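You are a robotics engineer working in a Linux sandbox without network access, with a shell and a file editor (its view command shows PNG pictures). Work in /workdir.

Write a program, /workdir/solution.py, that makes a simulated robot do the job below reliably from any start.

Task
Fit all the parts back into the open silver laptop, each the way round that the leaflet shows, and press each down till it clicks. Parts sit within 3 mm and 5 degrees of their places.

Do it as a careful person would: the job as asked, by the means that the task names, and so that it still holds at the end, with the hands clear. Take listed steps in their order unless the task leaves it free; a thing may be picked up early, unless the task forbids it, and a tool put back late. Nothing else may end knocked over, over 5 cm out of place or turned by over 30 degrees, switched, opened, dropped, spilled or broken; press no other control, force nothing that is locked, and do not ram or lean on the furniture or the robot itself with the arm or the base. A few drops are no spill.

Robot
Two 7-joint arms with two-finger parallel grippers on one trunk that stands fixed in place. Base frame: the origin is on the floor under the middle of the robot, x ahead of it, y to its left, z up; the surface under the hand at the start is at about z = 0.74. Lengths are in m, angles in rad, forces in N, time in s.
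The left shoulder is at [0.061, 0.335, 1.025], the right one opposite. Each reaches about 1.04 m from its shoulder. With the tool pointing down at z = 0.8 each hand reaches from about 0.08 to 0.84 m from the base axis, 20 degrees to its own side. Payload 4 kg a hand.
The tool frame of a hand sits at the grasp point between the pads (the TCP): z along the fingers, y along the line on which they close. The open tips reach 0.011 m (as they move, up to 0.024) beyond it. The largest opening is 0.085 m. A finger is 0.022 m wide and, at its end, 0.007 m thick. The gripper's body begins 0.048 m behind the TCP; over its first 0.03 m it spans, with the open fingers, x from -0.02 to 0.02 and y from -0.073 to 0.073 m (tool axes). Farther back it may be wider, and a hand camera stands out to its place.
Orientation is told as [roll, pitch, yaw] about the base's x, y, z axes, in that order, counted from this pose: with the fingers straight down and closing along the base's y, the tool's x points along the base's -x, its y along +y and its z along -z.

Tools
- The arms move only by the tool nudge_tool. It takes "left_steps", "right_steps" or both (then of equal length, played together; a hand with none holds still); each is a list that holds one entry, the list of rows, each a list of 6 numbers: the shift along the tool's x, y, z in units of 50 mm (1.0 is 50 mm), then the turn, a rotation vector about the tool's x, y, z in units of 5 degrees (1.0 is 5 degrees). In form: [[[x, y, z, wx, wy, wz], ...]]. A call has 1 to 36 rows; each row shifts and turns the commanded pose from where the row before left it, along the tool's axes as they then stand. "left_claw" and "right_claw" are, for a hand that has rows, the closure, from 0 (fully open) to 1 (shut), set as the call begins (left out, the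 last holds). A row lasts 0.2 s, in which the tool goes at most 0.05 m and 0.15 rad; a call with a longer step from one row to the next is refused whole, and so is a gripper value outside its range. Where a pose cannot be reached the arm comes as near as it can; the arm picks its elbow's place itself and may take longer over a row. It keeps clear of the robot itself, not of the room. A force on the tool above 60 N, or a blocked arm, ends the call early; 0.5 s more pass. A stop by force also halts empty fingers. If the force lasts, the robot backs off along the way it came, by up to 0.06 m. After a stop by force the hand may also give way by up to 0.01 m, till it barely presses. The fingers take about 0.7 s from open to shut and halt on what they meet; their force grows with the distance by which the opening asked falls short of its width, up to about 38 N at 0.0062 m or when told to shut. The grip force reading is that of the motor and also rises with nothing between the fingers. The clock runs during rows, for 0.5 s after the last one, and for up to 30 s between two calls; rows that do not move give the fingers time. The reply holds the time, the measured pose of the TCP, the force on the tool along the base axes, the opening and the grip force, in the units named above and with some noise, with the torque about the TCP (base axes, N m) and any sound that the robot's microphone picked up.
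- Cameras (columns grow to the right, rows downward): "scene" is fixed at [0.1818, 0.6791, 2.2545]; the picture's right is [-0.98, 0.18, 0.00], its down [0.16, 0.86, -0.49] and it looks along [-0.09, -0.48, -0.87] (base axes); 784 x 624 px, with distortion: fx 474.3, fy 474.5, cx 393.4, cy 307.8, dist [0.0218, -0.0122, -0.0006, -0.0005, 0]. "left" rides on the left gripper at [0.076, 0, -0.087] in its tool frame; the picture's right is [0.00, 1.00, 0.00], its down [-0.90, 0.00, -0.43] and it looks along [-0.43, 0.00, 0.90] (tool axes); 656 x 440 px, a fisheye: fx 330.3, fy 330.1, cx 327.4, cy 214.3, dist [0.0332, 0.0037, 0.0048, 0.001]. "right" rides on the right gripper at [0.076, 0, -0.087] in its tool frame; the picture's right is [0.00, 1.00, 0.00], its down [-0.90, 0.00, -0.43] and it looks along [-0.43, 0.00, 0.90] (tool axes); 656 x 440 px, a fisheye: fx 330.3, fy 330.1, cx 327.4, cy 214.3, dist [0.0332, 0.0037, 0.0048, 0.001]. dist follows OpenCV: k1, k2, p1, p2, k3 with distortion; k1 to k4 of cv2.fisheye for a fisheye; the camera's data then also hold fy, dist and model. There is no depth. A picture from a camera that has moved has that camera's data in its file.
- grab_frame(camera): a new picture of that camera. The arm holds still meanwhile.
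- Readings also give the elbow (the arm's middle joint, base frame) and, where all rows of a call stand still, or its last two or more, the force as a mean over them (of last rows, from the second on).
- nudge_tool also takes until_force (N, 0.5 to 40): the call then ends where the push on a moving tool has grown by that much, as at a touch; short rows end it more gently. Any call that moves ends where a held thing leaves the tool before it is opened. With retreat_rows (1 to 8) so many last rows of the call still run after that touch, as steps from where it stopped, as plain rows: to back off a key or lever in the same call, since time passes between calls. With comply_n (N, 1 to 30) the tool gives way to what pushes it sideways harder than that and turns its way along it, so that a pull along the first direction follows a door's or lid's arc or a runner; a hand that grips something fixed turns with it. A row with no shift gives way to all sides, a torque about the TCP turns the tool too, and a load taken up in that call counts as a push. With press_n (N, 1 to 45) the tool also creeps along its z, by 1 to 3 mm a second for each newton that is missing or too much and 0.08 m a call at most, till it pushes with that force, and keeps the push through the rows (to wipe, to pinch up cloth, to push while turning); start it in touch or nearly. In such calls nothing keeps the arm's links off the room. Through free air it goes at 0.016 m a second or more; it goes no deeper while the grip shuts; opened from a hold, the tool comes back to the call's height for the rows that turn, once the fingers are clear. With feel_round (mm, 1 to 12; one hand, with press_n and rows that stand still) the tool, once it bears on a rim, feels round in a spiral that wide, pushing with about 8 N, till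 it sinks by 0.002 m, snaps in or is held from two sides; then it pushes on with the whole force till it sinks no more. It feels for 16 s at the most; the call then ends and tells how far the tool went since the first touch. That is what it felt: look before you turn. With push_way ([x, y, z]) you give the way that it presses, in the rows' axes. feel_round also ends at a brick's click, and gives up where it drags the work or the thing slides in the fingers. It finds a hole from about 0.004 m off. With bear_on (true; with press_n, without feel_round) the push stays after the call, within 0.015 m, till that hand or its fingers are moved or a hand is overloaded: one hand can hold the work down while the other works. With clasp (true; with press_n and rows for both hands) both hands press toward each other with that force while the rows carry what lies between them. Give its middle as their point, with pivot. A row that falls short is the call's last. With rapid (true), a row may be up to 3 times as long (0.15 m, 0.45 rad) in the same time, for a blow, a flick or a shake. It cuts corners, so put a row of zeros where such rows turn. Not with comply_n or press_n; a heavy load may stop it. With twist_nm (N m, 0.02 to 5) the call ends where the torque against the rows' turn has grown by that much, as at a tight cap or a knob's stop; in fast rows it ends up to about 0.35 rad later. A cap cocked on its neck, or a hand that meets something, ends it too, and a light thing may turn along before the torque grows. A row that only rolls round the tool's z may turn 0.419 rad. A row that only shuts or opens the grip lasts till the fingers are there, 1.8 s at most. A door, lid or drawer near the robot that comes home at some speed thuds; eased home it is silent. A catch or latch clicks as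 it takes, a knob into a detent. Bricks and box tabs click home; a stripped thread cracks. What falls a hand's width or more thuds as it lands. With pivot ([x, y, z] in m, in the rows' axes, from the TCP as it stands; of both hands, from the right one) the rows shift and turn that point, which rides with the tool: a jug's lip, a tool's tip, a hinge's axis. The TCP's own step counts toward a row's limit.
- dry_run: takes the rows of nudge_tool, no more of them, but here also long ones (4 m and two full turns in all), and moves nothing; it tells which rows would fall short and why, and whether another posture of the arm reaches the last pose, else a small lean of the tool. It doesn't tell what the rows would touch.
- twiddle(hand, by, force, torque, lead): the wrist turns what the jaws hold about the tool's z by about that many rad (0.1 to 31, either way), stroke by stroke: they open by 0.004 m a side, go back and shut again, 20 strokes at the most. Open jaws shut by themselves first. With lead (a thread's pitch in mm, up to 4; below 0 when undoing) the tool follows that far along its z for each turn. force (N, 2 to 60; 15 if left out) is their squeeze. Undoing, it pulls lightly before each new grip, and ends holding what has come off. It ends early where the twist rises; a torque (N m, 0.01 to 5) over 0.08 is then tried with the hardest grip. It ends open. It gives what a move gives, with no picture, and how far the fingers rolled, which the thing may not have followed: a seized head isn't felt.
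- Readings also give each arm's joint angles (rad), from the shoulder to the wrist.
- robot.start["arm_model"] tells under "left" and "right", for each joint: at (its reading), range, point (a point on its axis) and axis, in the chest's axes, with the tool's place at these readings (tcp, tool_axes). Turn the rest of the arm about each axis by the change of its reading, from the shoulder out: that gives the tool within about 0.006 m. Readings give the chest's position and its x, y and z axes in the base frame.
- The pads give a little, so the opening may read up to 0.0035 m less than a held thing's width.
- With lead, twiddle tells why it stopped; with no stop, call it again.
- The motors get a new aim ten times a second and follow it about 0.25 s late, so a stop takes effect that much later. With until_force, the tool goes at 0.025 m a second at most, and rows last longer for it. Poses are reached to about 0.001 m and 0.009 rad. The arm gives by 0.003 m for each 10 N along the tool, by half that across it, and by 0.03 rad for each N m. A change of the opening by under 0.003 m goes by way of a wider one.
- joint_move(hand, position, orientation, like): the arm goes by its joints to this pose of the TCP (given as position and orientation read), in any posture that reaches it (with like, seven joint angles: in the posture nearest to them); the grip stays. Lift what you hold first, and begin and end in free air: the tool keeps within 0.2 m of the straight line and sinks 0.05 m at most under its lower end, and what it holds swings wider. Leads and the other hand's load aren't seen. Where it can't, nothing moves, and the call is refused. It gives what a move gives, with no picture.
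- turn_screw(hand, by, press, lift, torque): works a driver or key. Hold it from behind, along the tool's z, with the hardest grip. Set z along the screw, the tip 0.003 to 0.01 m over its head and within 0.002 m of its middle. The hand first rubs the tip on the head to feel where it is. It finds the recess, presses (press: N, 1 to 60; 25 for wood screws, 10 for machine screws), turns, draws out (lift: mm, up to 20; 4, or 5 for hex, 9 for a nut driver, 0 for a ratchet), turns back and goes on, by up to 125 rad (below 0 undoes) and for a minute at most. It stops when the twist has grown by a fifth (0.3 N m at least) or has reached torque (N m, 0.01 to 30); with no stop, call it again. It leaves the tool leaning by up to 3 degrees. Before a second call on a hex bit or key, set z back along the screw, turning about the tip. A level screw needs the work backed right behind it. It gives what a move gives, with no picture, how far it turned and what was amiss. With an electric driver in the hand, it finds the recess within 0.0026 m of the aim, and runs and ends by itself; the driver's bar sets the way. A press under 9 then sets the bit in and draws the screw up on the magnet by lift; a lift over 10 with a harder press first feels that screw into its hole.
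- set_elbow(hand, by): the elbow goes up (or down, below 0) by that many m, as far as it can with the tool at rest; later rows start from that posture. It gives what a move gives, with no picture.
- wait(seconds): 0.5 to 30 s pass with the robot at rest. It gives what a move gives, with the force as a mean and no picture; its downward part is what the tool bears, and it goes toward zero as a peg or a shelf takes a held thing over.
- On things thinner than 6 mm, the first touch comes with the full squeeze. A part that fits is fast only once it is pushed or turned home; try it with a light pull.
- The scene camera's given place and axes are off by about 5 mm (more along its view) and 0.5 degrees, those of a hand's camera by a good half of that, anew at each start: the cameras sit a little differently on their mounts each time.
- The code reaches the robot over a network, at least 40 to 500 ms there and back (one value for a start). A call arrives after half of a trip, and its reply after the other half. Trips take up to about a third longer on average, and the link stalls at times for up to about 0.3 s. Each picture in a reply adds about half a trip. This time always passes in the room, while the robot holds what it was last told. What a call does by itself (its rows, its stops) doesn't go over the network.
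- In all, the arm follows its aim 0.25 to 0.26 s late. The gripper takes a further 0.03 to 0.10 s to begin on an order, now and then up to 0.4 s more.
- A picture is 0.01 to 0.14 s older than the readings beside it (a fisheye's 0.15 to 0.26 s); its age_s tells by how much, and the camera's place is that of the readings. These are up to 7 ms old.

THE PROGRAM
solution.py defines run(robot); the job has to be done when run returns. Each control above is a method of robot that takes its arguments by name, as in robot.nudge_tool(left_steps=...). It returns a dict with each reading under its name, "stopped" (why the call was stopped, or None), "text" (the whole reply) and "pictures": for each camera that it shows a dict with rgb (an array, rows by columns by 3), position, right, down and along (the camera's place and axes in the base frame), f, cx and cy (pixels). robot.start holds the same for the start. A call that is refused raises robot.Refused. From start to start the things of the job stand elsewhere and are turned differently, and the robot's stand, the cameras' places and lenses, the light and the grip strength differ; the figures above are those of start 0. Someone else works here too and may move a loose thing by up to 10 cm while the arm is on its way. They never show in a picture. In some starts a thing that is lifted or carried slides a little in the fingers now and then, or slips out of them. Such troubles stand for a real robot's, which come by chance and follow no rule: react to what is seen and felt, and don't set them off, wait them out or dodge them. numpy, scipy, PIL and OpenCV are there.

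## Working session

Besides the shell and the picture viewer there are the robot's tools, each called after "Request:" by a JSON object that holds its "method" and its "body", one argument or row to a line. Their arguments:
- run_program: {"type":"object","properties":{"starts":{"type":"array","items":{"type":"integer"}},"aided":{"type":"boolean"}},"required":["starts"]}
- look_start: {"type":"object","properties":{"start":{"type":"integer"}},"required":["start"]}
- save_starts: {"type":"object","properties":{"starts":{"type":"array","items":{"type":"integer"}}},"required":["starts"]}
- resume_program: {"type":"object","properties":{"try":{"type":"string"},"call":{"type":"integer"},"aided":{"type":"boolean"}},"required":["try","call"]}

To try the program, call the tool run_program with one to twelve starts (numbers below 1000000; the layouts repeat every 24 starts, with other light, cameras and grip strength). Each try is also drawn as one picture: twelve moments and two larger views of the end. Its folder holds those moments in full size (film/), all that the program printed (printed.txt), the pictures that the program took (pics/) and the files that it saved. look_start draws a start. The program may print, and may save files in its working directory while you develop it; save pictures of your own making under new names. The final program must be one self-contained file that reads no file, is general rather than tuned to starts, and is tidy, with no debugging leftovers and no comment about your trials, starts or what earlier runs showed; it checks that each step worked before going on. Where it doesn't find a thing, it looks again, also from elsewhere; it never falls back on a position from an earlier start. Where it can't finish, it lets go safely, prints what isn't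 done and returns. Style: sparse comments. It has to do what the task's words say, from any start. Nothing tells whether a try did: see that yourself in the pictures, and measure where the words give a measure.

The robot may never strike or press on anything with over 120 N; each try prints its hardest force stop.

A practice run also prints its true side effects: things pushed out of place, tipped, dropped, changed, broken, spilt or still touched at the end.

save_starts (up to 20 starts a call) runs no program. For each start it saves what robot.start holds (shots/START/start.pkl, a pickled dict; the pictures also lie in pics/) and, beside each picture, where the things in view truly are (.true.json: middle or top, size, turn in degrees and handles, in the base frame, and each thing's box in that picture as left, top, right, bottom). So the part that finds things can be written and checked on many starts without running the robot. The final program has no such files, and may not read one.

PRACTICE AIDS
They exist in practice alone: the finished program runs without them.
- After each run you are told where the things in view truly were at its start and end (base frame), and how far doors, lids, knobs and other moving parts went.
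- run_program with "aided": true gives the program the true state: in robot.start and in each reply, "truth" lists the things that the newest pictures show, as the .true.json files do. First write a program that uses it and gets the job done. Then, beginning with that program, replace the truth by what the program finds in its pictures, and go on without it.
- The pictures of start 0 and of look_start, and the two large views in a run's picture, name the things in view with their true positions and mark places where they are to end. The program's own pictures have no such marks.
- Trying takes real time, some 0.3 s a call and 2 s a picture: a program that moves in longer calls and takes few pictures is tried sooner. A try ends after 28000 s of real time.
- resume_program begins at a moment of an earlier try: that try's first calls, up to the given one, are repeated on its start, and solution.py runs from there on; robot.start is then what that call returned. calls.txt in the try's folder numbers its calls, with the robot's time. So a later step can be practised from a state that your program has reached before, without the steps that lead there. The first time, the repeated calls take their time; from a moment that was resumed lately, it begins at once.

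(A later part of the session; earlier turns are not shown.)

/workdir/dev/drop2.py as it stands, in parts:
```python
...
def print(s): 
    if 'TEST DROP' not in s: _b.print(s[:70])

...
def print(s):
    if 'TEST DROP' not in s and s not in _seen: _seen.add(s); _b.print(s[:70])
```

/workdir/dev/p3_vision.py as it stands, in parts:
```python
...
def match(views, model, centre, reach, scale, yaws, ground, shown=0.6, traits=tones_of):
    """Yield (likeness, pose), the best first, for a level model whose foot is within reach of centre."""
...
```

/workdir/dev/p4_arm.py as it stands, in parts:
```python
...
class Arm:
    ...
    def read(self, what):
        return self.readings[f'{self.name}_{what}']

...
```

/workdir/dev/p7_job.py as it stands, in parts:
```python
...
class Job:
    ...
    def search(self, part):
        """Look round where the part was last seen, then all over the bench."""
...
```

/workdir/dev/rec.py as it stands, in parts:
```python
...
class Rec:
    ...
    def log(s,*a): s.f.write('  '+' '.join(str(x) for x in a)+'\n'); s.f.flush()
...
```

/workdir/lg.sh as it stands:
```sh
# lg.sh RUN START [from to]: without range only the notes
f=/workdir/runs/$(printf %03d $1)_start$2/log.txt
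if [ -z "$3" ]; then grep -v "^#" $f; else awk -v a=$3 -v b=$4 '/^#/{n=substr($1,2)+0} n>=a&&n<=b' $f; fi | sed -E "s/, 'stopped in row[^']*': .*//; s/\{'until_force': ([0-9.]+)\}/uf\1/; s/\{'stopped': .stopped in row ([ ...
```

```bash
cd /workdir && W=130 sh lg.sh 37 4800 | grep -E "prepare|calibrate"; W=130 sh lg.sh 37 4800 | awk '/disk done/{f=1} f' | grep -E "==|!!|done|fit_l" | head -24
```

```text
  calibrate right [-2.0,1.6,3.6,3.0,-3.5,2.7] [0.95 0.94 0.94] (709.5 -48.2 740 -90.1)
  calibrate left [-0.8,3.4,1.8,4.0,-2.7,0.5] [0.96 0.89 0.95] (709.4 -47.7 740 -89.9)
  prepare leaflet (877 -36.1 740 -0.7)
  install disk done at call 142 t=306.1
  == speaker insert right cost 2.9 w=44 frame (0 1.2 27.3 0 8 90) to (795.6 -179.4 750.6 90)
  fit_laptop 1.00 (709.3 -47.7 740 -90)
  install speaker done at call 156 t=329.4
  == speaker insert left cost 3.7 w=44 frame (0 -1.9 27.7 0 12 -90) to (795.4 84.3 750.6 -90)
  !! grasp the fingers did not close on it as they should
  == speaker insert left cost 6.2 w=44 frame (0 -1.9 27.7 0 12 -90) to (795.4 84.3 750.6 -90)
  == speaker shift right cost 6.6 w=22 frame (0 0 26.6 180) to (470 70 740 142.3)
  == speaker shift right cost 6.0 w=22 frame (0 0 26.6 180) to (470 70 740 142.5)
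  == speaker shift right cost 6.1 w=22 frame (0 0 26.6 180) to (470 70 740 142.4)
  == speaker shift right cost 6.0 w=22 frame (0 0 26.6 180) to (470 70 740 142.3)
  == speaker shift right cost 6.0 w=22 frame (0 0 26.6 180) to (470 70 740 142.3)
  == speaker shift right cost 6.0 w=22 frame (0 0 26.6 180) to (470 70 740 142.3)
  == speaker shift right cost 6.1 w=22 frame (0 0 26.6 180) to (470 70 740 141.4)
  == speaker shift right cost 6.0 w=22 frame (0 0 26.6 180) to (470 70 740 141.3)
  == speaker shift right cost 6.0 w=22 frame (0 0 26.6 180) to (470 70 740 141.4)
  == speaker shift right cost 6.0 w=22 frame (0 0 26.6 180) to (470 70 740 141.5)
  == speaker shift right cost 6.0 w=22 frame (0 0 26.6 180) to (470 70 740 141.3)
  == speaker shift right cost 6.0 w=22 frame (0 0 26.6 180) to (470 70 740 141.2)
  == speaker shift right cost 6.0 w=22 frame (0 0 26.6 180) to (470 70 740 141.1)
  == speaker shift right cost 6.0 w=22 frame (0 0 26.6 180) to (470 70 740 141.1)
  == speaker shift right cost 6.0 w=22 frame (0 0 26.6 180) to (470 70 740 140.8)
  == speaker shift right cost 6.0 w=22 frame (0 0 26.6 180) to (470 70 740 140.6)
  == speaker shift right cost 6.0 w=22 frame (0 0 26.6 180) to (470 70 740 140.5)
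```

```bash
cd /workdir && grep -o "'right hand out of reach.*" runs/037_start4809/log.txt | head -1 | cut -c1-700; for s in 4800 4801 4802 4803 4804; do W=130 sh lg.sh 37 $s | grep -v wrong_side | grep -B1 -A3 "!! grasp" | grep -E "see" | head -3; done
```

```text
'right hand out of reach, approached as far as the arm can': 'row 7 (row 7: joint 6, 7 at its end (1 is at the shoulder); short by 0.003 m and 0.122 rad)'}
  see speaker r=0.02 0.99 (446.9 -1.2 740 129.4) 
  see speaker r=0.02 0.00 False 
  see speaker r=0.13 0.00 False 
  see wifi module r=0.02 0.68 (586.4 -259 754 -113.4) 
  see wifi module r=0.02 0.65 (588.1 -257 754 -113.5) 
  see wifi module r=0.02 0.85 (577.1 -358.3 754 -109.4) 
  see wifi module r=0.02 0.83 (577.3 -359.8 754 -109.7) 
  see ram board r=0.02 0.94 (536.8 -236.4 754 -83.2) 
  see ram board r=0.02 0.90 (537.4 -236 754 -82.4) 
  see heat pipe r=0.02 1.02 (611.1 405.8 740 -74.7) 
  see heat pipe r=0.02 0.23 (586 429.2 751.1 0.4 1.4 -100.2) 
  see heat pipe r=0.13 0.67 (555.4 411.3 740 -70.3) 
```

Request:
{"method": "save_starts", "body": {
  "starts": [4808,4809,52,9000,9001,9002,9003,9004,9005,9006,9007,9008,9009,9010,9011,9012,9013,9014,9015,9016]
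}}

```text
shots/4808: start.pkl, pics/000_scene.true.json, pics/000_right.true.json, pics/000_left.true.json
shots/4809: start.pkl, pics/000_scene.true.json, pics/000_right.true.json, pics/000_left.true.json
shots/52: start.pkl, pics/000_scene.true.json, pics/000_right.true.json, pics/000_left.true.json
shots/9000: start.pkl, pics/000_scene.true.json, pics/000_right.true.json, pics/000_left.true.json
shots/9001: start.pkl, pics/000_scene.true.json, pics/000_right.true.json, pics/000_left.true.json
shots/9002: start.pkl, pics/000_scene.true.json, pics/000_right.true.json, pics/000_left.true.json
shots/9003: start.pkl, pics/000_scene.true.json, pics/000_right.true.json, pics/000_left.true.json
shots/9004: start.pkl, pics/000_scene.true.json, pics/000_right.true.json, pics/000_left.true.json
shots/9005: start.pkl, pics/000_scene.true.json, pics/000_right.true.json, pics/000_left.true.json
shots/9006: start.pkl, pics/000_scene.true.json, pics/000_right.true.json, pics/000_left.true.json
shots/9007: start.pkl, pics/000_scene.true.json, pics/000_right.true.json, pics/000_left.true.json
shots/9008: start.pkl, pics/000_scene.true.json, pics/000_right.true.json, pics/000_left.true.json
shots/9009: start.pkl, pics/000_scene.true.json, pics/000_right.true.json, pics/000_left.true.json
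shots/9010: start.pkl, pics/000_scene.true.json, pics/000_right.true.json, pics/000_left.true.json
shots/9011: start.pkl, pics/000_scene.true.json, pics/000_right.true.json, pics/000_left.true.json
shots/9012: start.pkl, pics/000_scene.true.json, pics/000_right.true.json, pics/000_left.true.json
shots/9013: start.pkl, pics/000_scene.true.json, pics/000_right.true.json, pics/000_left.true.json
shots/9014: start.pkl, pics/000_scene.true.json, pics/000_right.true.json, pics/000_left.true.json
shots/9015: start.pkl, pics/000_scene.true.json, pics/000_right.true.json, pics/000_left.true.json
shots/9016: start.pkl, pics/000_scene.true.json, pics/000_right.true.json, pics/000_left.true.json
```

```bash
cd /workdir && python3 - <<'E'
import pickle,glob,numpy as np
L=[]
for f in sorted(glob.glob('shots/*/start.pkl'),key=lambda f:int(f.split('/')[1])):
    s=pickle.load(open(f,'rb')); n=int(f.split('/')[1])
    L.append(np.r_[s['left_position'],s['left_orientation'],s['left_joint angles']])
    j=np.array(s['right_joint angles'])
    if n>100 or n==52 or abs(j[0]+.7)>.6: print(n,n%24,np.round(s['right_position'],2),np.round(s['right_orientation'],1),np.round(j,1),np.round(s['right_elbow'],2))
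np.set_printoptions(precision=2,suppress=True,linewidth=150)
print(len(L),np.min(L,0),np.max(L,0),sep='\n')
print(s['arm_model']['right']['range'])
E
```

```text
2 2 [ 0.52 -0.46  0.99] [0. 0. 0.] [ 0.3  0.5  0.9  1.5 -0.4  1.3 -2.5] [ 0.27 -0.28  1.38]
14 14 [ 0.54 -0.42  0.99] [ 0. -0.  0.] [ 0.3  0.6  0.9  1.5 -0.5  1.3 -2.5] [ 0.28 -0.26  1.38]
16 16 [ 0.49 -0.42  1.01] [ 0. -0.  0.] [ 0.4  0.5  1.   1.6 -0.4  1.3 -2.6] [ 0.23 -0.26  1.4 ]
23 23 [ 0.43 -0.15  1.06] [0. 0. 0.] [-0.1  0.3 -0.8  1.5  0.2  1.4  2.5] [ 0.2  -0.35  1.42]
52 4 [ 0.5  -0.22  0.99] [0. 0. 0.] [-0.4  0.6 -1.   1.5  0.5  1.3  2.5] [ 0.27 -0.42  1.38]
4808 8 [ 0.44 -0.33  1.09] [ 0. -0.  0.] [ 2.1 -0.6  1.4  1.6  0.6  1.6  2.4] [ 0.2  -0.53  1.37]
4809 9 [ 0.52 -0.35  1.02] [ 0. -0.  0.] [-0.7  0.7 -1.3  1.4  0.6  1.5  2.6] [ 0.25 -0.51  1.36]
9000 0 [ 0.45 -0.31  1.04] [0. 0. 0.] [-0.8  0.7 -1.6  1.6  0.7  1.5  2.4] [ 0.22 -0.53  1.36]
9001 1 [ 0.47 -0.28  1.08] [ 0. -0.  0.] [-0.7  0.5 -1.4  1.4  0.5  1.6  2.5] [ 0.22 -0.47  1.39]
9002 2 [ 0.47 -0.35  1.06] [ 0. -0.  0.] [-0.9  0.6 -1.4  1.5  0.6  1.5  2.6] [ 0.2  -0.52  1.38]
9003 3 [ 0.41 -0.22  1.09] [0. 0. 0.] [-0.6  0.3 -1.3  1.6  0.3  1.5  2.5] [ 0.16 -0.41  1.43]
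9004 4 [ 0.43 -0.16  1.06] [0. 0. 0.] [-0.1  0.3 -0.8  1.5  0.2  1.4  2.5] [ 0.19 -0.35  1.42]
9005 5 [ 0.51 -0.2   1.04] [0. 0. 0.] [-0.2  0.5 -0.9  1.4  0.4  1.4  2.5] [ 0.25 -0.38  1.39]
9006 6 [ 0.43 -0.17  1.08] [0. 0. 0.] [-0.2  0.3 -0.8  1.5  0.2  1.4  2.5] [ 0.18 -0.36  1.43]
9007 7 [ 0.48 -0.25  1.01] [0. 0. 0.] [-0.4  0.5 -0.9  1.6  0.4  1.3  2.6] [ 0.23 -0.42  1.4 ]
9008 8 [ 0.44 -0.32  1.08] [0. 0. 0.] [-0.9  0.6 -1.5  1.5  0.6  1.6  2.5] [ 0.2  -0.51  1.38]
9009 9 [ 0.54 -0.34  1.  ] [0. 0. 0.] [-0.6  0.7 -1.1  1.4  0.6  1.4  2.7] [ 0.27 -0.48  1.36]
9010 10 [ 0.49 -0.23  1.03] [0. 0. 0.] [-0.4  0.5 -0.9  1.5  0.4  1.4  2.5] [ 0.24 -0.41  1.4 ]
9011 11 [ 0.47 -0.28  1.03] [0. 0. 0.] [-0.7  0.7 -1.4  1.6  0.7  1.5  2.4] [ 0.24 -0.5   1.36]
9012 12 [ 0.5  -0.21  1.05] [ 0. -0.  0.] [-0.3  0.5 -0.9  1.4  0.4  1.4  2.5] [ 0.25 -0.4   1.4 ]
9013 13 [ 0.5  -0.21  1.05] [ 0. -0.  0.] [-0.3  0.5 -0.9  1.4  0.4  1.4  2.5] [ 0.25 -0.39  1.4 ]
9014 14 [ 0.54 -0.3   0.99] [0. 0. 0.] [-0.5  0.7 -1.1  1.4  0.6  1.4  2.5] [ 0.29 -0.48  1.35]
9015 15 [ 0.49 -0.23  1.04] [ 0. -0.  0.] [-0.4  0.6 -1.1  1.4  0.5  1.5  2.4] [ 0.26 -0.43  1.38]
9016 16 [ 0.49 -0.39  1.  ] [0. 0. 0.] [ 0.5  0.4  0.9  1.6 -0.4  1.3 -2.6] [ 0.22 -0.26  1.4 ]
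47
[ 0.42  0.05  0.98 -0.    0.    0.   -0.53  0.21 -1.28  0.96  0.1   1.26  2.37]
[ 0.55  0.3   1.09  0.    0.    0.    0.43  0.64 -0.28  1.57  0.61  1.61  2.76]
[[-3.05433, 3.05433], [-2.19911, 2.19911], [-3.05433, 3.05433], [0.03491, 2.53073], [-3.05433, 3.05433], [-2.04204, 2.04204], [-3.05433, 3.05433]]
```

```bash
cd /workdir && python3 - <<'E'
import re,glob,numpy as np
# posture after the first park of each arm, over all recorded runs
out={'l':{}, 'r':{}}
for f in glob.glob('runs/0[23]*_start*/log.txt'):
    n=int(f.split('start')[1].split('/')[0])
    for line in open(f):
        m=re.match(r'#(\d+) t=\S+ ([lr]) .* p=\[(\S+), (\S+), (\S+)\] .* j=(\[[^]]*\])',line)
        if m and abs(abs(float(m[4]))-627)<8 and abs(float(m[5])-980)<5 and int(m[1])<12:
            out[m[2]][n]=eval(m[6])
for a in out:
    J=np.array(list(out[a].values())); med=np.median(J,0); print(a,len(J),med)
    for n,j in out[a].items():
        if np.abs(j-med).max()>.7: print('  ',n,j)
E
```

```text
l 38 [-0.8  0.2  0.1  1.8  0.   1.1  1. ]
   2404 [-1.5, 0.3, -0.8, 1.8, 0.3, 1.1, 0.7]
r 37 [-1.1  0.3 -0.3  1.8  0.1  1.1  0.9]
   2407 [-0.5, 0.3, 0.5, 1.8, -0.1, 1.1, 1.1]
   4808 [1.5, -0.3, 2.2, 1.8, 0.3, 1.1, 0.7]
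```

```bash
cd /workdir && for s in 4801 4802 4803; do n=$(grep -B30 -m1 "!! grasp" runs/037_start$s/log.txt | grep -o "^#[0-9]*" | tail -1 | tr -d '#'); W=150 sh lg.sh 37 $s $((n-5)) $((n-2)) | grep -v creep; grep -A40 -m1 "!! grasp" runs/037_start$s/log.txt | grep -m2 -E "==|grasp w" | cut -c1-120; done; grep -l "out of reach" runs/0[23]*/log.txt | tr '\n' ' '; python3 - <<'E'
import re,glob,numpy as np
for f in sorted(glob.glob('runs/0[23]*_start*/log.txt')):
    J=[(int(m[1]),m[2],eval(m[3])) for line in open(f) if (m:=re.match(r'#(\d+) t=\S+ ([lr]) .* j=(\[[^]]*\])',line))]
    bad=[(n,a,j) for n,a,j in J if abs(j[2])>1.7 or abs(j[0])>2.3]
    if bad: print(f[5:-8],len(bad),bad[0],bad[-1][0])
E
```

```text
#76 r n=11 d=[218.5,320.8,-0.2] {'claw': 0.541} p=[584.3,-260.4,815.0] o=[-0.002,0.0,2.73] F=[0.12,-0.73,0.34] w=0.0387 g=0.2 
#77 grab right 
  see wifi module r=0.02 0.68 (586.4 -259 754 -113.4) 
#78 r n=13 d=[0.0,-0.5,38.0] uf5 p=[585.8,-259.4,775.7] o=[-0.002,0.0,2.73] F=[0.1,0.1,0.5] w=0.0387 g=0.0 
#79 r n=2 d=[0.0,0.0,0.0] {'claw': 0.753} p=[586.6,-259.5,778.2] o=[-0.004,0.002,2.73] F=[-0.57,-0.54,3.02] w=0.0245 g=11.7 
  next_move == wifi module insert right cost 2.1 w=21.2 frame (0 1 24.7 -90) to (474.1 86.3 754.6 -178.9)
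  grasp w=0.0213 (0 0.3 25.1 -90)
#75 r n=6 d=[-0.6,157.0,0.2] {'claw': 0.541} p=[576.9,-358.4,814.1] o=[-0.002,-0.002,2.827] F=[0.07,-0.73,0.17] w=0.039 g=0.2 
#76 grab right 
  see wifi module r=0.02 0.85 (577.1 -358.3 754 -109.4) 
#77 r n=13 d=[0.1,-0.9,38.0] uf5 p=[576.5,-357.7,775.5] o=[-0.002,-0.004,2.801] F=[0.1,1.1,-0.2] w=0.039 g=0.0 
#78 r n=2 d=[0.0,0.0,0.0] {'claw': 0.753} p=[577.1,-357.5,778.2] o=[-0.002,0.002,2.801] F=[0.12,0.35,2.59] w=0.0243 g=9.8 
  next_move == wifi module insert right cost 2.0 w=21.2 frame (0 1 24.7 -90) to (551.2 -201.3 754.6 -1)
  grasp w=0.021 (0 0.7 24 -90)
#59 grab right 
  see ram board r=0.02 0.94 (536.8 -236.4 754 -83.2) 
#60 r n=13 d=[-2.3,0.6,37.9] uf5 p=[537.6,-236.6,777.2] o=[-0.002,0.065,-1.45] F=[-0.7,1.0,-0.2] w=0.0421 g=0.0 
#61 r n=1 d=[-0.3,-0.5,0.6] uf5 p=[537.8,-237.7,776.8] o=[-0.002,0.065,-1.45] F=[-0.4,0.4,-0.3] w=0.0421 g=0.1 
#62 r n=2 d=[0.0,0.0,0.0] {'claw': 0.718} p=[539.6,-237.2,780.7] o=[0.002,0.063,-1.452] F=[0.45,0.17,3.44] w=0.0237 g=3.1 
  next_move == ram board insert left cost 6.7 w=30 frame (-2.2 0 23.4 0 12 180) to (667 68.7 756.8 -91.3)
  grasp w=0.0301 (-2.2 0 24 0 12 180)
runs/021_start20/log.txt runs/028_start1205/log.txt runs/037_start4808/log.txt runs/037_start4809/log.txt 021_start23 2 (427, 'r', [-1.0, 0.6, -1.8, 1.8, 0.6, 1.5, 2.0]) 485
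024_start2418 4 (727, 'l', [-1.0, 0.6, -1.8, 1.8, 0.6, 1.5, 2.0]) 762
032_start1200 10 (168, 'r', [-1.0, 0.6, -1.8, 1.8, 0.6, 1.5, 2.0]) 418
032_start1205 10 (643, 'r', [-1.0, 0.6, -1.8, 1.8, 0.6, 1.5, 2.0]) 839
032_start2409 4 (427, 'l', [-1.0, 0.6, -1.8, 1.8, 0.6, 1.5, 2.0]) 502
037_start4808 3 (6, 'r', [2.7, -0.9, 1.9, 1.0, 0.8, 1.7, 2.3]) 11
037_start4809 3 (6, 'r', [-0.6, 1.2, -2.0, 1.4, 1.3, 2.0, 3.1]) 8
```

```bash
cd /workdir && cat > dev/gstat.py <<'E'
import re,glob,sys,numpy as np,collections
name=sys.argv[1]; R=[]
for f in sorted(g for p in sys.argv[2:] for g in glob.glob(f'runs/{p}_start*/log.txt')):
    L=open(f).read().split('\n'); ks=[i for i,l in enumerate(L) if '== '+name in l]
    if not ks: continue
    k=ks[0]; e=next((i for i in range(k,len(L)) if 'grasp' in L[i]),None)
    if e is None: continue
    k=max(i for i in ks if i<e); ok='!!' not in L[e]
    M=[m for l in L[k:e] if (m:=re.match(r'#\d+ .*p=\[\S+, \S+, (\S+)\] .*F=\[\S+, \S+, (\S+)\] w=(\S+) g=(\S+)',l))]
    if not ok: M=M[:-2]
    if len(M)<2: continue
    a,b=M[-2:]; fr=re.search(r'w=(\S+) frame \(([^)]*)\)',L[k]); v=fr[2].split()
    R.append((f[5:-8].replace('start',''),ok,float(fr[1]),float(v[4]) if len(v)>4 else 0,round(float(a[1])-754-float(v[2]),1),round(float(b[1])-float(a[1]),1),float(b[2]),round(float(b[3])*1e3,1),float(b[4])))
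print(len(R),'ok',sum(r[1] for r in R))
G=np.array([r[4:] for r in R if r[1]]); print('dz,rise,F,w,g',np.percentile(G,[5,50,95],axis=0).round(1).tolist())
for r in R:
    if not r[1] or r[5]>1: print(*r)
E
python3 dev/gstat.py wifi '02[89]' '03?'; python3 dev/gstat.py ram '02[89]' '03?'
```

```text
32 ok 30
dz,rise,F,w,g [[-0.6, -0.2, -0.2, 26.8, 13.2], [0.2, 0.0, 0.0, 28.5, 21.2], [0.5, 0.8, 0.2, 30.3, 37.1]]
035_8 True 27.0 0 -0.6 1.1 0.1 27.1 21.7
037_4801 False 27.0 0 0.4 2.5 3.02 24.5 11.7
037_4802 False 27.0 0 0.2 2.7 2.59 24.3 9.8
35 ok 34
dz,rise,F,w,g [[-0.5, -0.2, -0.1, 29.8, 13.4], [0.2, 0.0, 0.1, 30.0, 20.6], [0.5, 0.4, 0.4, 30.2, 37.7]]
037_4803 False 30.0 4.0 0.5 3.9 3.44 23.7 3.1
```

```bash
cd /workdir && cat > solution.py <<'E'
import numpy as np,cv2
def run(robot):
    def p(r,t): print(t,np.round(np.array(r['right_position'])*1e3,1),r.get('right_mean force',r['right_ft_force']),r['right_opening'],r['right_grip_force'],r.get('stopped'))
    Z=[[0]*6]
    p(robot.start,'start')
    a=robot.grab_frame(camera='right')['pictures']['right']['rgb']
    p(robot.nudge_tool(right_steps=[Z*2],right_claw=0.718),'close')
    b=robot.grab_frame(camera='right')['pictures']['right']['rgb']
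    cv2.imwrite('ab.png',cv2.resize(np.hstack([a[170:370,200:460],b[170:370,200:460]])[...,::-1],None,fx=2.2,fy=2.2,interpolation=cv2.INTER_CUBIC))
E
```

```text
(no output)
```

Request:
{"method": "resume_program", "body": {
  "try": "037_start4803",
  "call": 61,
  "aided": true
}}

```text
start 4803: the program ran to its end; ended at 176 s after 3 calls; force stops 0; side effects: refit memory is still touched; picture: runs/039_start4803/film.png
truly, at the start (base frame, m): silver laptop middle [0.64, 0.031, 0.75], turned -91.0 degrees; blower fan middle [0.395, 0.318, 0.745], turned -42.0 degrees; copper heat pipe middle [0.625, 0.356, 0.744], turned -92.0 degrees; laptop ram board middle [0.536, -0.237, 0.756], turned -83.0 degrees; wifi module middle [0.62, -0.209, 0.756], turned -83.0 degrees; yellow clock cell middle [0.625, -0.256, 0.757], turned -83.0 degrees; slim disk middle [0.731, -0.3, 0.744], turned -82.0 degrees; blue port board middle [0.548, -0.316, 0.758], turned -83.0 degrees; charging board middle [0.631, -0.306, 0.76], turned -83.0 degrees; flat battery middle [0.823, 0.413, 0.745], turned 19.0 degrees; laptop speaker middle [0.455, 0.148, 0.745], turned -105.0 degrees; laptop speaker middle [0.39, 0.154, 0.745], turned -159.0 degrees; pink parts rest middle [0.578, -0.264, 0.747], turned -83.0 degrees
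truly, at the end (base frame, m): silver laptop middle [0.64, 0.031, 0.75], turned -91.0 degrees; blower fan middle [0.567, 0.145, 0.756], turned -92.0 degrees; copper heat pipe middle [0.59, 0.121, 0.759], turned -91.0 degrees; laptop ram board middle [0.537, -0.236, 0.758], turned -82.0 degrees; wifi module middle [0.62, -0.209, 0.756], turned -83.0 degrees; yellow clock cell middle [0.625, -0.256, 0.757], turned -83.0 degrees; slim disk middle [0.731, -0.3, 0.744], turned -82.0 degrees; blue port board middle [0.548, -0.316, 0.758], turned -83.0 degrees; charging board middle [0.631, -0.306, 0.76], turned -83.0 degrees; flat battery middle [0.823, 0.413, 0.745], turned 19.0 degrees; laptop speaker middle [0.455, 0.148, 0.745], turned -105.0 degrees; laptop speaker middle [0.39, 0.154, 0.745], turned -159.0 degrees; pink parts rest middle [0.578, -0.264, 0.747], turned -83.0 degrees; cooler fan middle [0.523, 0.688, 0.753], turned -90.0 degrees; finned heat sink middle [0.543, 0.59, 0.763], turned -90.0 degrees; black video plug middle [0.625, -0.565, 0.745], turned -90.0 degrees
start [ 537.9 -237.9  776.8] [-0.4, 0.0, -0.6] 0.0423 0.0 None
close [ 539.7 -237.4  780.7] [-0.01, 0.06, 3.45] 0.024 2.8 None
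```

View /workdir/runs/039_start4803/ab.png

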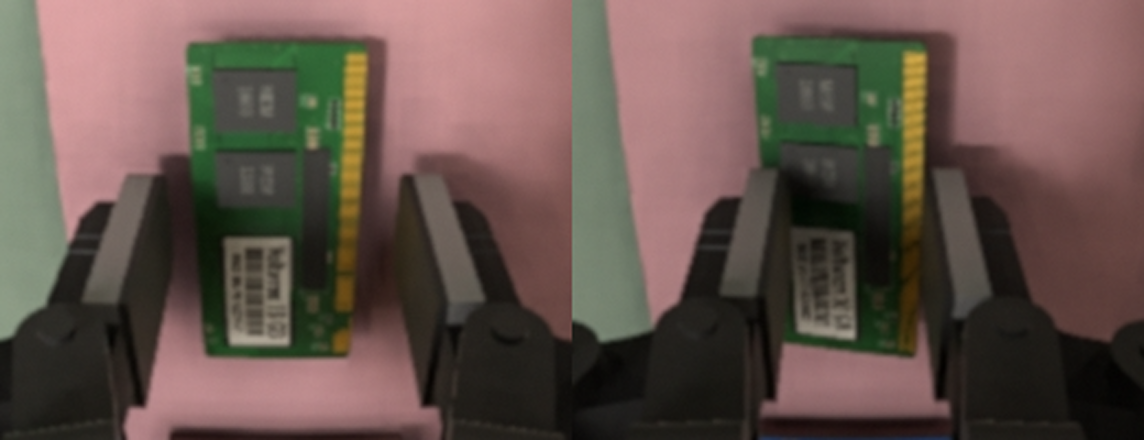

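```bash
cd /workdir && cat > solution.py <<'E'
import numpy as np,cv2
def run(robot):
    def p(r,t): print(t,np.round(np.array(r['right_position'])*1e3,1),r.get('right_mean force',r['right_ft_force']),r['right_opening'],r['right_grip_force'],bool(r.get('stopped')))
    Z=[[0]*6]; N=robot.nudge_tool
    dz=lambda mm:[[0,0,mm/50,0,0,0]]
    p(N(right_steps=[dz(1.5)]),'down')
    p(N(right_steps=[Z*2],right_claw=0.718),'close')
    p(N(right_steps=[Z*2],right_claw=0.5),'open')
    p(N(right_steps=[dz(.5)*20],until_force=2.5),'touch')
E
```

```text
(no output)
```

Request:
{"method": "resume_program", "body": {
  "try": "037_start4803",
  "call": 61,
  "aided": true
}}

```text
start 4803: the program ran to its end; ended at 182 s after 4 calls; force stops 0; side effects: refit rest is still touched; picture: runs/040_start4803/film.png
truly, at the start (base frame, m): silver laptop middle [0.64, 0.031, 0.75], turned -91.0 degrees; blower fan middle [0.395, 0.318, 0.745], turned -42.0 degrees; copper heat pipe middle [0.625, 0.356, 0.744], turned -92.0 degrees; laptop ram board middle [0.536, -0.237, 0.756], turned -83.0 degrees; wifi module middle [0.62, -0.209, 0.756], turned -83.0 degrees; yellow clock cell middle [0.625, -0.256, 0.757], turned -83.0 degrees; slim disk middle [0.731, -0.3, 0.744], turned -82.0 degrees; blue port board middle [0.548, -0.316, 0.758], turned -83.0 degrees; charging board middle [0.631, -0.306, 0.76], turned -83.0 degrees; flat battery middle [0.823, 0.413, 0.745], turned 19.0 degrees; laptop speaker middle [0.455, 0.148, 0.745], turned -105.0 degrees; laptop speaker middle [0.39, 0.154, 0.745], turned -159.0 degrees; pink parts rest middle [0.578, -0.264, 0.747], turned -83.0 degrees
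truly, at the end (base frame, m): silver laptop middle [0.64, 0.031, 0.75], turned -91.0 degrees; blower fan middle [0.567, 0.145, 0.756], turned -92.0 degrees; copper heat pipe middle [0.59, 0.121, 0.759], turned -91.0 degrees; laptop ram board middle [0.537, -0.236, 0.756], turned -83.0 degrees; wifi module middle [0.62, -0.209, 0.756], turned -83.0 degrees; yellow clock cell middle [0.625, -0.256, 0.757], turned -83.0 degrees; slim disk middle [0.731, -0.3, 0.744], turned -82.0 degrees; blue port board middle [0.548, -0.316, 0.758], turned -83.0 degrees; charging board middle [0.631, -0.306, 0.76], turned -83.0 degrees; flat battery middle [0.823, 0.413, 0.745], turned 19.0 degrees; laptop speaker middle [0.455, 0.148, 0.745], turned -105.0 degrees; laptop speaker middle [0.39, 0.154, 0.745], turned -159.0 degrees; pink parts rest middle [0.578, -0.264, 0.747], turned -83.0 degrees; cooler fan middle [0.523, 0.688, 0.753], turned -90.0 degrees; finned heat sink middle [0.543, 0.59, 0.763], turned -90.0 degrees; black video plug middle [0.625, -0.565, 0.745], turned -90.0 degrees
down [ 537.7 -237.7  775.5] [0.3, 0.5, -0.8] 0.0423 0.0 False
close [ 537.8 -238.1  775.5] [-0.16, -0.1, 0.1] 0.0303 21.8 False
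open [ 537.8 -238.1  775.5] [0.11, 0.15, -0.23] 0.043 0.1 False
touch [ 537.9 -237.1  768.6] [-0.3, -0.2, 0.6] 0.043 0.1 True
```

```bash
cd /workdir && cat > dev/lstat.py <<'E'
import re,glob,sys,numpy as np,collections
name=sys.argv[1]; R=collections.defaultdict(list)
for f in sorted(g for p in sys.argv[2:] for g in glob.glob(f'runs/{p}_start*/log.txt')):
    L=[l for l in open(f) if l[0]!='#']; cur=None
    for i,l in enumerate(L):
        if '== ' in l: cur=re.search(r'w=(\S+)',l)[1] if '== '+name in l else None
        if cur and l.startswith('  lower'):
            v=re.search(r'\(([^)]*)\)',l)[1].split(); nx=L[i+1].split()
            R[cur].append(f'{v[2]}{"" if nx[0]=="install" else "p" if nx[:2]==["press","True"] else "X"}')
for k,v in R.items(): print(name,k,*v)
E
python3 dev/lstat.py wifi '02[89]' '03?'; python3 dev/lstat.py ram '02[89]' '03?'
```

```text
wifi 27 5p 3.9p 4.5p 6.2p 6.2p 4.4p 8.5p 5.3p 4.3p 5.4p
wifi 23.4 3.1p 2.5p 2.8p 2.5p
wifi 21.2 1.1 2.4p 1.6p 1.6p 4.8 2.1p 3.2p 1.9p 2.2p 2.7p 4.9p
wifi 30 6.3p 5.7p 6.2p 5.7p 5.5p
ram 30 2.2p 3p 1.7p 3.1p 1.8p 3.7p 2p 2.1p 1.2 1.6 1.7p 0p 3.4p 2.5p 2.4p 2.6p 2.2p 1.8p 2.5p 1.9p 2.5p 2.3p 2p 2p 3.4p 2.3p 2.1p 3.2p 2.2p 2.9p
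ram 67.6 2p 3.5 3.6 3p
```

```bash
cd /workdir && cat > solution.py <<'E'
import numpy as np,cv2
def run(robot):
    def p(r,t): print(t,round(r['right_position'][2]*1e3,1),r['right_opening'],r['right_grip_force'],end='; ')
    Z=[[0]*6]; N=robot.nudge_tool
    dz=lambda mm:[[0,0,mm/50,0,0,0]]
    w=30 if robot.start['right_opening']>.041 else 27
    for k in range(4):
        N(right_steps=[Z],right_claw=1-(w-1)/85)
        p(N(right_steps=[Z],right_claw=1-(w-6)/85),'close')
        N(right_steps=[Z*2],right_claw=1-(w+12)/85)
        p(N(right_steps=[dz(-.6)]),'\nup')
E
```

```text
(no output)
```

Request:
{"method": "resume_program", "body": {
  "try": "037_start4803",
  "call": 61,
  "aided": true
}}

```text
start 4803: the program ran to its end; ended at 193 s after 16 calls; force stops 0; side effects: none; picture: runs/041_start4803/film.png
truly, at the start (base frame, m): silver laptop middle [0.64, 0.031, 0.75], turned -91.0 degrees; blower fan middle [0.395, 0.318, 0.745], turned -42.0 degrees; copper heat pipe middle [0.625, 0.356, 0.744], turned -92.0 degrees; laptop ram board middle [0.536, -0.237, 0.756], turned -83.0 degrees; wifi module middle [0.62, -0.209, 0.756], turned -83.0 degrees; yellow clock cell middle [0.625, -0.256, 0.757], turned -83.0 degrees; slim disk middle [0.731, -0.3, 0.744], turned -82.0 degrees; blue port board middle [0.548, -0.316, 0.758], turned -83.0 degrees; charging board middle [0.631, -0.306, 0.76], turned -83.0 degrees; flat battery middle [0.823, 0.413, 0.745], turned 19.0 degrees; laptop speaker middle [0.455, 0.148, 0.745], turned -105.0 degrees; laptop speaker middle [0.39, 0.154, 0.745], turned -159.0 degrees; pink parts rest middle [0.578, -0.264, 0.747], turned -83.0 degrees
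truly, at the end (base frame, m): silver laptop middle [0.64, 0.031, 0.75], turned -91.0 degrees; blower fan middle [0.567, 0.145, 0.756], turned -92.0 degrees; copper heat pipe middle [0.59, 0.121, 0.759], turned -91.0 degrees; laptop ram board middle [0.538, -0.236, 0.756], turned -83.0 degrees; wifi module middle [0.62, -0.209, 0.756], turned -83.0 degrees; yellow clock cell middle [0.626, -0.256, 0.757], turned -83.0 degrees; slim disk middle [0.731, -0.3, 0.744], turned -82.0 degrees; blue port board middle [0.548, -0.316, 0.758], turned -83.0 degrees; charging board middle [0.631, -0.306, 0.76], turned -83.0 degrees; flat battery middle [0.823, 0.413, 0.745], turned 19.0 degrees; laptop speaker middle [0.455, 0.148, 0.745], turned -105.0 degrees; laptop speaker middle [0.39, 0.154, 0.745], turned -159.0 degrees; pink parts rest middle [0.578, -0.264, 0.747], turned -83.0 degrees; cooler fan middle [0.523, 0.688, 0.753], turned -90.0 degrees; finned heat sink middle [0.543, 0.59, 0.763], turned -90.0 degrees; black video plug middle [0.625, -0.565, 0.745], turned -90.0 degrees
close 776.8 0.0299 23.3; 
up 777.7 0.0422 0.1; close 781.5 0.0233 1.0; 
up 778.5 0.0422 0.1; close 780.2 0.0247 3.2; 
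up 778.5 0.0421 0.1; close 778.9 0.0241 0.4; 
up 778.9 0.0422 0.2;
```

Request:
{"method": "resume_program", "body": {
  "try": "037_start4801",
  "call": 78,
  "aided": true
}}

```text
start 4801: the program ran to its end; ended at 220 s after 16 calls; force stops 0; side effects: none; picture: runs/042_start4801/film.png
truly, at the start (base frame, m): silver laptop middle [0.521, 0.025, 0.75], turned -179.0 degrees; blower fan middle [0.443, 0.204, 0.745], turned 31.0 degrees; copper heat pipe middle [0.613, 0.259, 0.744], turned -90.0 degrees; laptop ram board middle [0.501, -0.242, 0.756], turned -113.0 degrees; wifi module middle [0.587, -0.259, 0.756], turned -113.0 degrees; yellow clock cell middle [0.568, -0.303, 0.757], turned -113.0 degrees; slim disk middle [0.724, -0.387, 0.744], turned 4.0 degrees; blue port board middle [0.471, -0.316, 0.758], turned -113.0 degrees; charging board middle [0.548, -0.349, 0.76], turned -113.0 degrees; flat battery middle [0.778, 0.268, 0.745], turned -91.0 degrees; laptop speaker middle [0.557, 0.395, 0.745], turned -84.0 degrees; laptop speaker middle [0.325, 0.227, 0.745], turned 4.0 degrees; pink parts rest middle [0.523, -0.286, 0.747], turned -113.0 degrees
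truly, at the end (base frame, m): silver laptop middle [0.521, 0.025, 0.75], turned -179.0 degrees; blower fan middle [0.632, 0.103, 0.756], turned -179.0 degrees; copper heat pipe middle [0.609, 0.079, 0.759], turned -179.0 degrees; laptop ram board middle [0.56, 0.0, 0.759], turned -179.0 degrees; wifi module middle [0.587, -0.259, 0.756], turned -114.0 degrees; yellow clock cell middle [0.428, 0.088, 0.756], turned -114.0 degrees; slim disk middle [0.724, -0.387, 0.744], turned 4.0 degrees; blue port board middle [0.47, -0.317, 0.758], turned -114.0 degrees; charging board middle [0.546, -0.351, 0.76], turned -114.0 degrees; flat battery middle [0.778, 0.268, 0.745], turned -91.0 degrees; laptop speaker middle [0.557, 0.395, 0.745], turned -84.0 degrees; laptop speaker middle [0.325, 0.227, 0.745], turned 4.0 degrees; pink parts rest middle [0.522, -0.287, 0.747], turned -114.0 degrees; cooler fan middle [0.523, 0.638, 0.753], turned -90.0 degrees; leaflet middle [0.872, -0.069, 0.873], turned -88.0 degrees; finned heat sink middle [0.543, 0.54, 0.763], turned -90.0 degrees
close 777.4 0.0212 0.2; 
up 776.3 0.0394 0.1; close 777.2 0.0225 4.4; 
up 777.0 0.039 0.0; close 777.3 0.0239 8.5; 
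up 777.3 0.0394 0.0; close 777.5 0.0244 11.2; 
up 778.7 0.0393 0.0;
```

```bash
cd /workdir && cat > dev/ostat.py <<'E'
import re,glob,sys,collections
R=collections.defaultdict(collections.Counter)
for f in sorted(g for p in sys.argv[1:] for g in glob.glob(f'runs/{p}_start*/log.txt')):
    L=[l for l in open(f) if l[0]!='#']; cur=None; seen=collections.Counter()
    for l in L:
        if m:=re.search(r'== (.*) (insert|shift) .*w=(\S+)',l): cur=(m[1],m[3],'first' if not seen[m[1]] else 'later')
        elif '== ' in l: cur=None
        elif cur and ('!!' in l or 'install' in l):
            seen[cur[0]]+=('!!' in l)
            k='ok' if 'install' in l and '!!' not in l else 'inj' if 'TEST' in l else 'slip' if 'left the' in l or 'slipped' in l else 'close' if 'close on' in l else l.split()[1]
            R[cur][k]+=1; cur=None
for k,v in sorted(R.items()):
    if k[2]=='first' or 'wifi' in k[0]: print(*k,dict(v))
E
python3 dev/ostat.py '01[5-9]' '02?' '03[0-7]'
```

```text
battery 46 first {'ok': 57, 'slip': 3, 'inj': 8, 'set_down': 2, 'close': 2}
charging board 13.2 first {'ok': 1}
charging board 16.5 first {'ok': 64, 'slip': 5, 'inj': 10, 'grasp': 1}
clock cell 20.4 first {'ok': 72, 'inj': 14}
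disk 54 first {'ok': 56, 'slip': 4, 'inj': 10, 'close': 1}
disk 78 first {'ok': 7}
fan 56 first {'ok': 59, 'slip': 1, 'advance': 1, 'close': 2, 'inj': 21}
heat pipe 8 first {'ok': 69, 'advance': 3, 'slip': 2, 'inj': 7, 'close': 3}
port board 17 first {'ok': 3, 'inj': 3, 'search': 1, 'close': 2}
port board 36 first {'ok': 58, 'slip': 3, 'advance': 1, 'inj': 10, 'search': 1}
ram board 30 first {'ok': 60, 'slip': 3, 'inj': 18, 'next_move': 1, 'close': 3, 'grasp': 1}
ram board 67.6 first {'grasp': 1, 'set_down': 1, 'ok': 1, 'close': 2}
speaker 22 first {'ok': 97, 'slip': 2, 'close': 4, 'inj': 21, 'grasp': 1}
speaker 44 first {'advance': 1, 'ok': 9, 'close': 1}
wifi module 21.2 first {'ok': 8, 'grasp': 1, 'close': 1}
wifi module 21.2 later {'inj': 3, 'ok': 9, 'search': 4, 'close': 9, 'grasp': 8, 'slip': 2}
wifi module 23.4 first {'ok': 1, 'slip': 1}
wifi module 23.4 later {'close': 2, 'ok': 5, 'grasp': 19}
wifi module 27 first {'ok': 24, 'inj': 6, 'grasp': 1, 'close': 2}
wifi module 27 later {'search': 2, 'grasp': 3, 'ok': 2, 'advance': 1, 'close': 3}
wifi module 30 first {'ok': 31, 'inj': 9}
wifi module 30 later {'search': 1, 'grasp': 10, 'close': 2}
```

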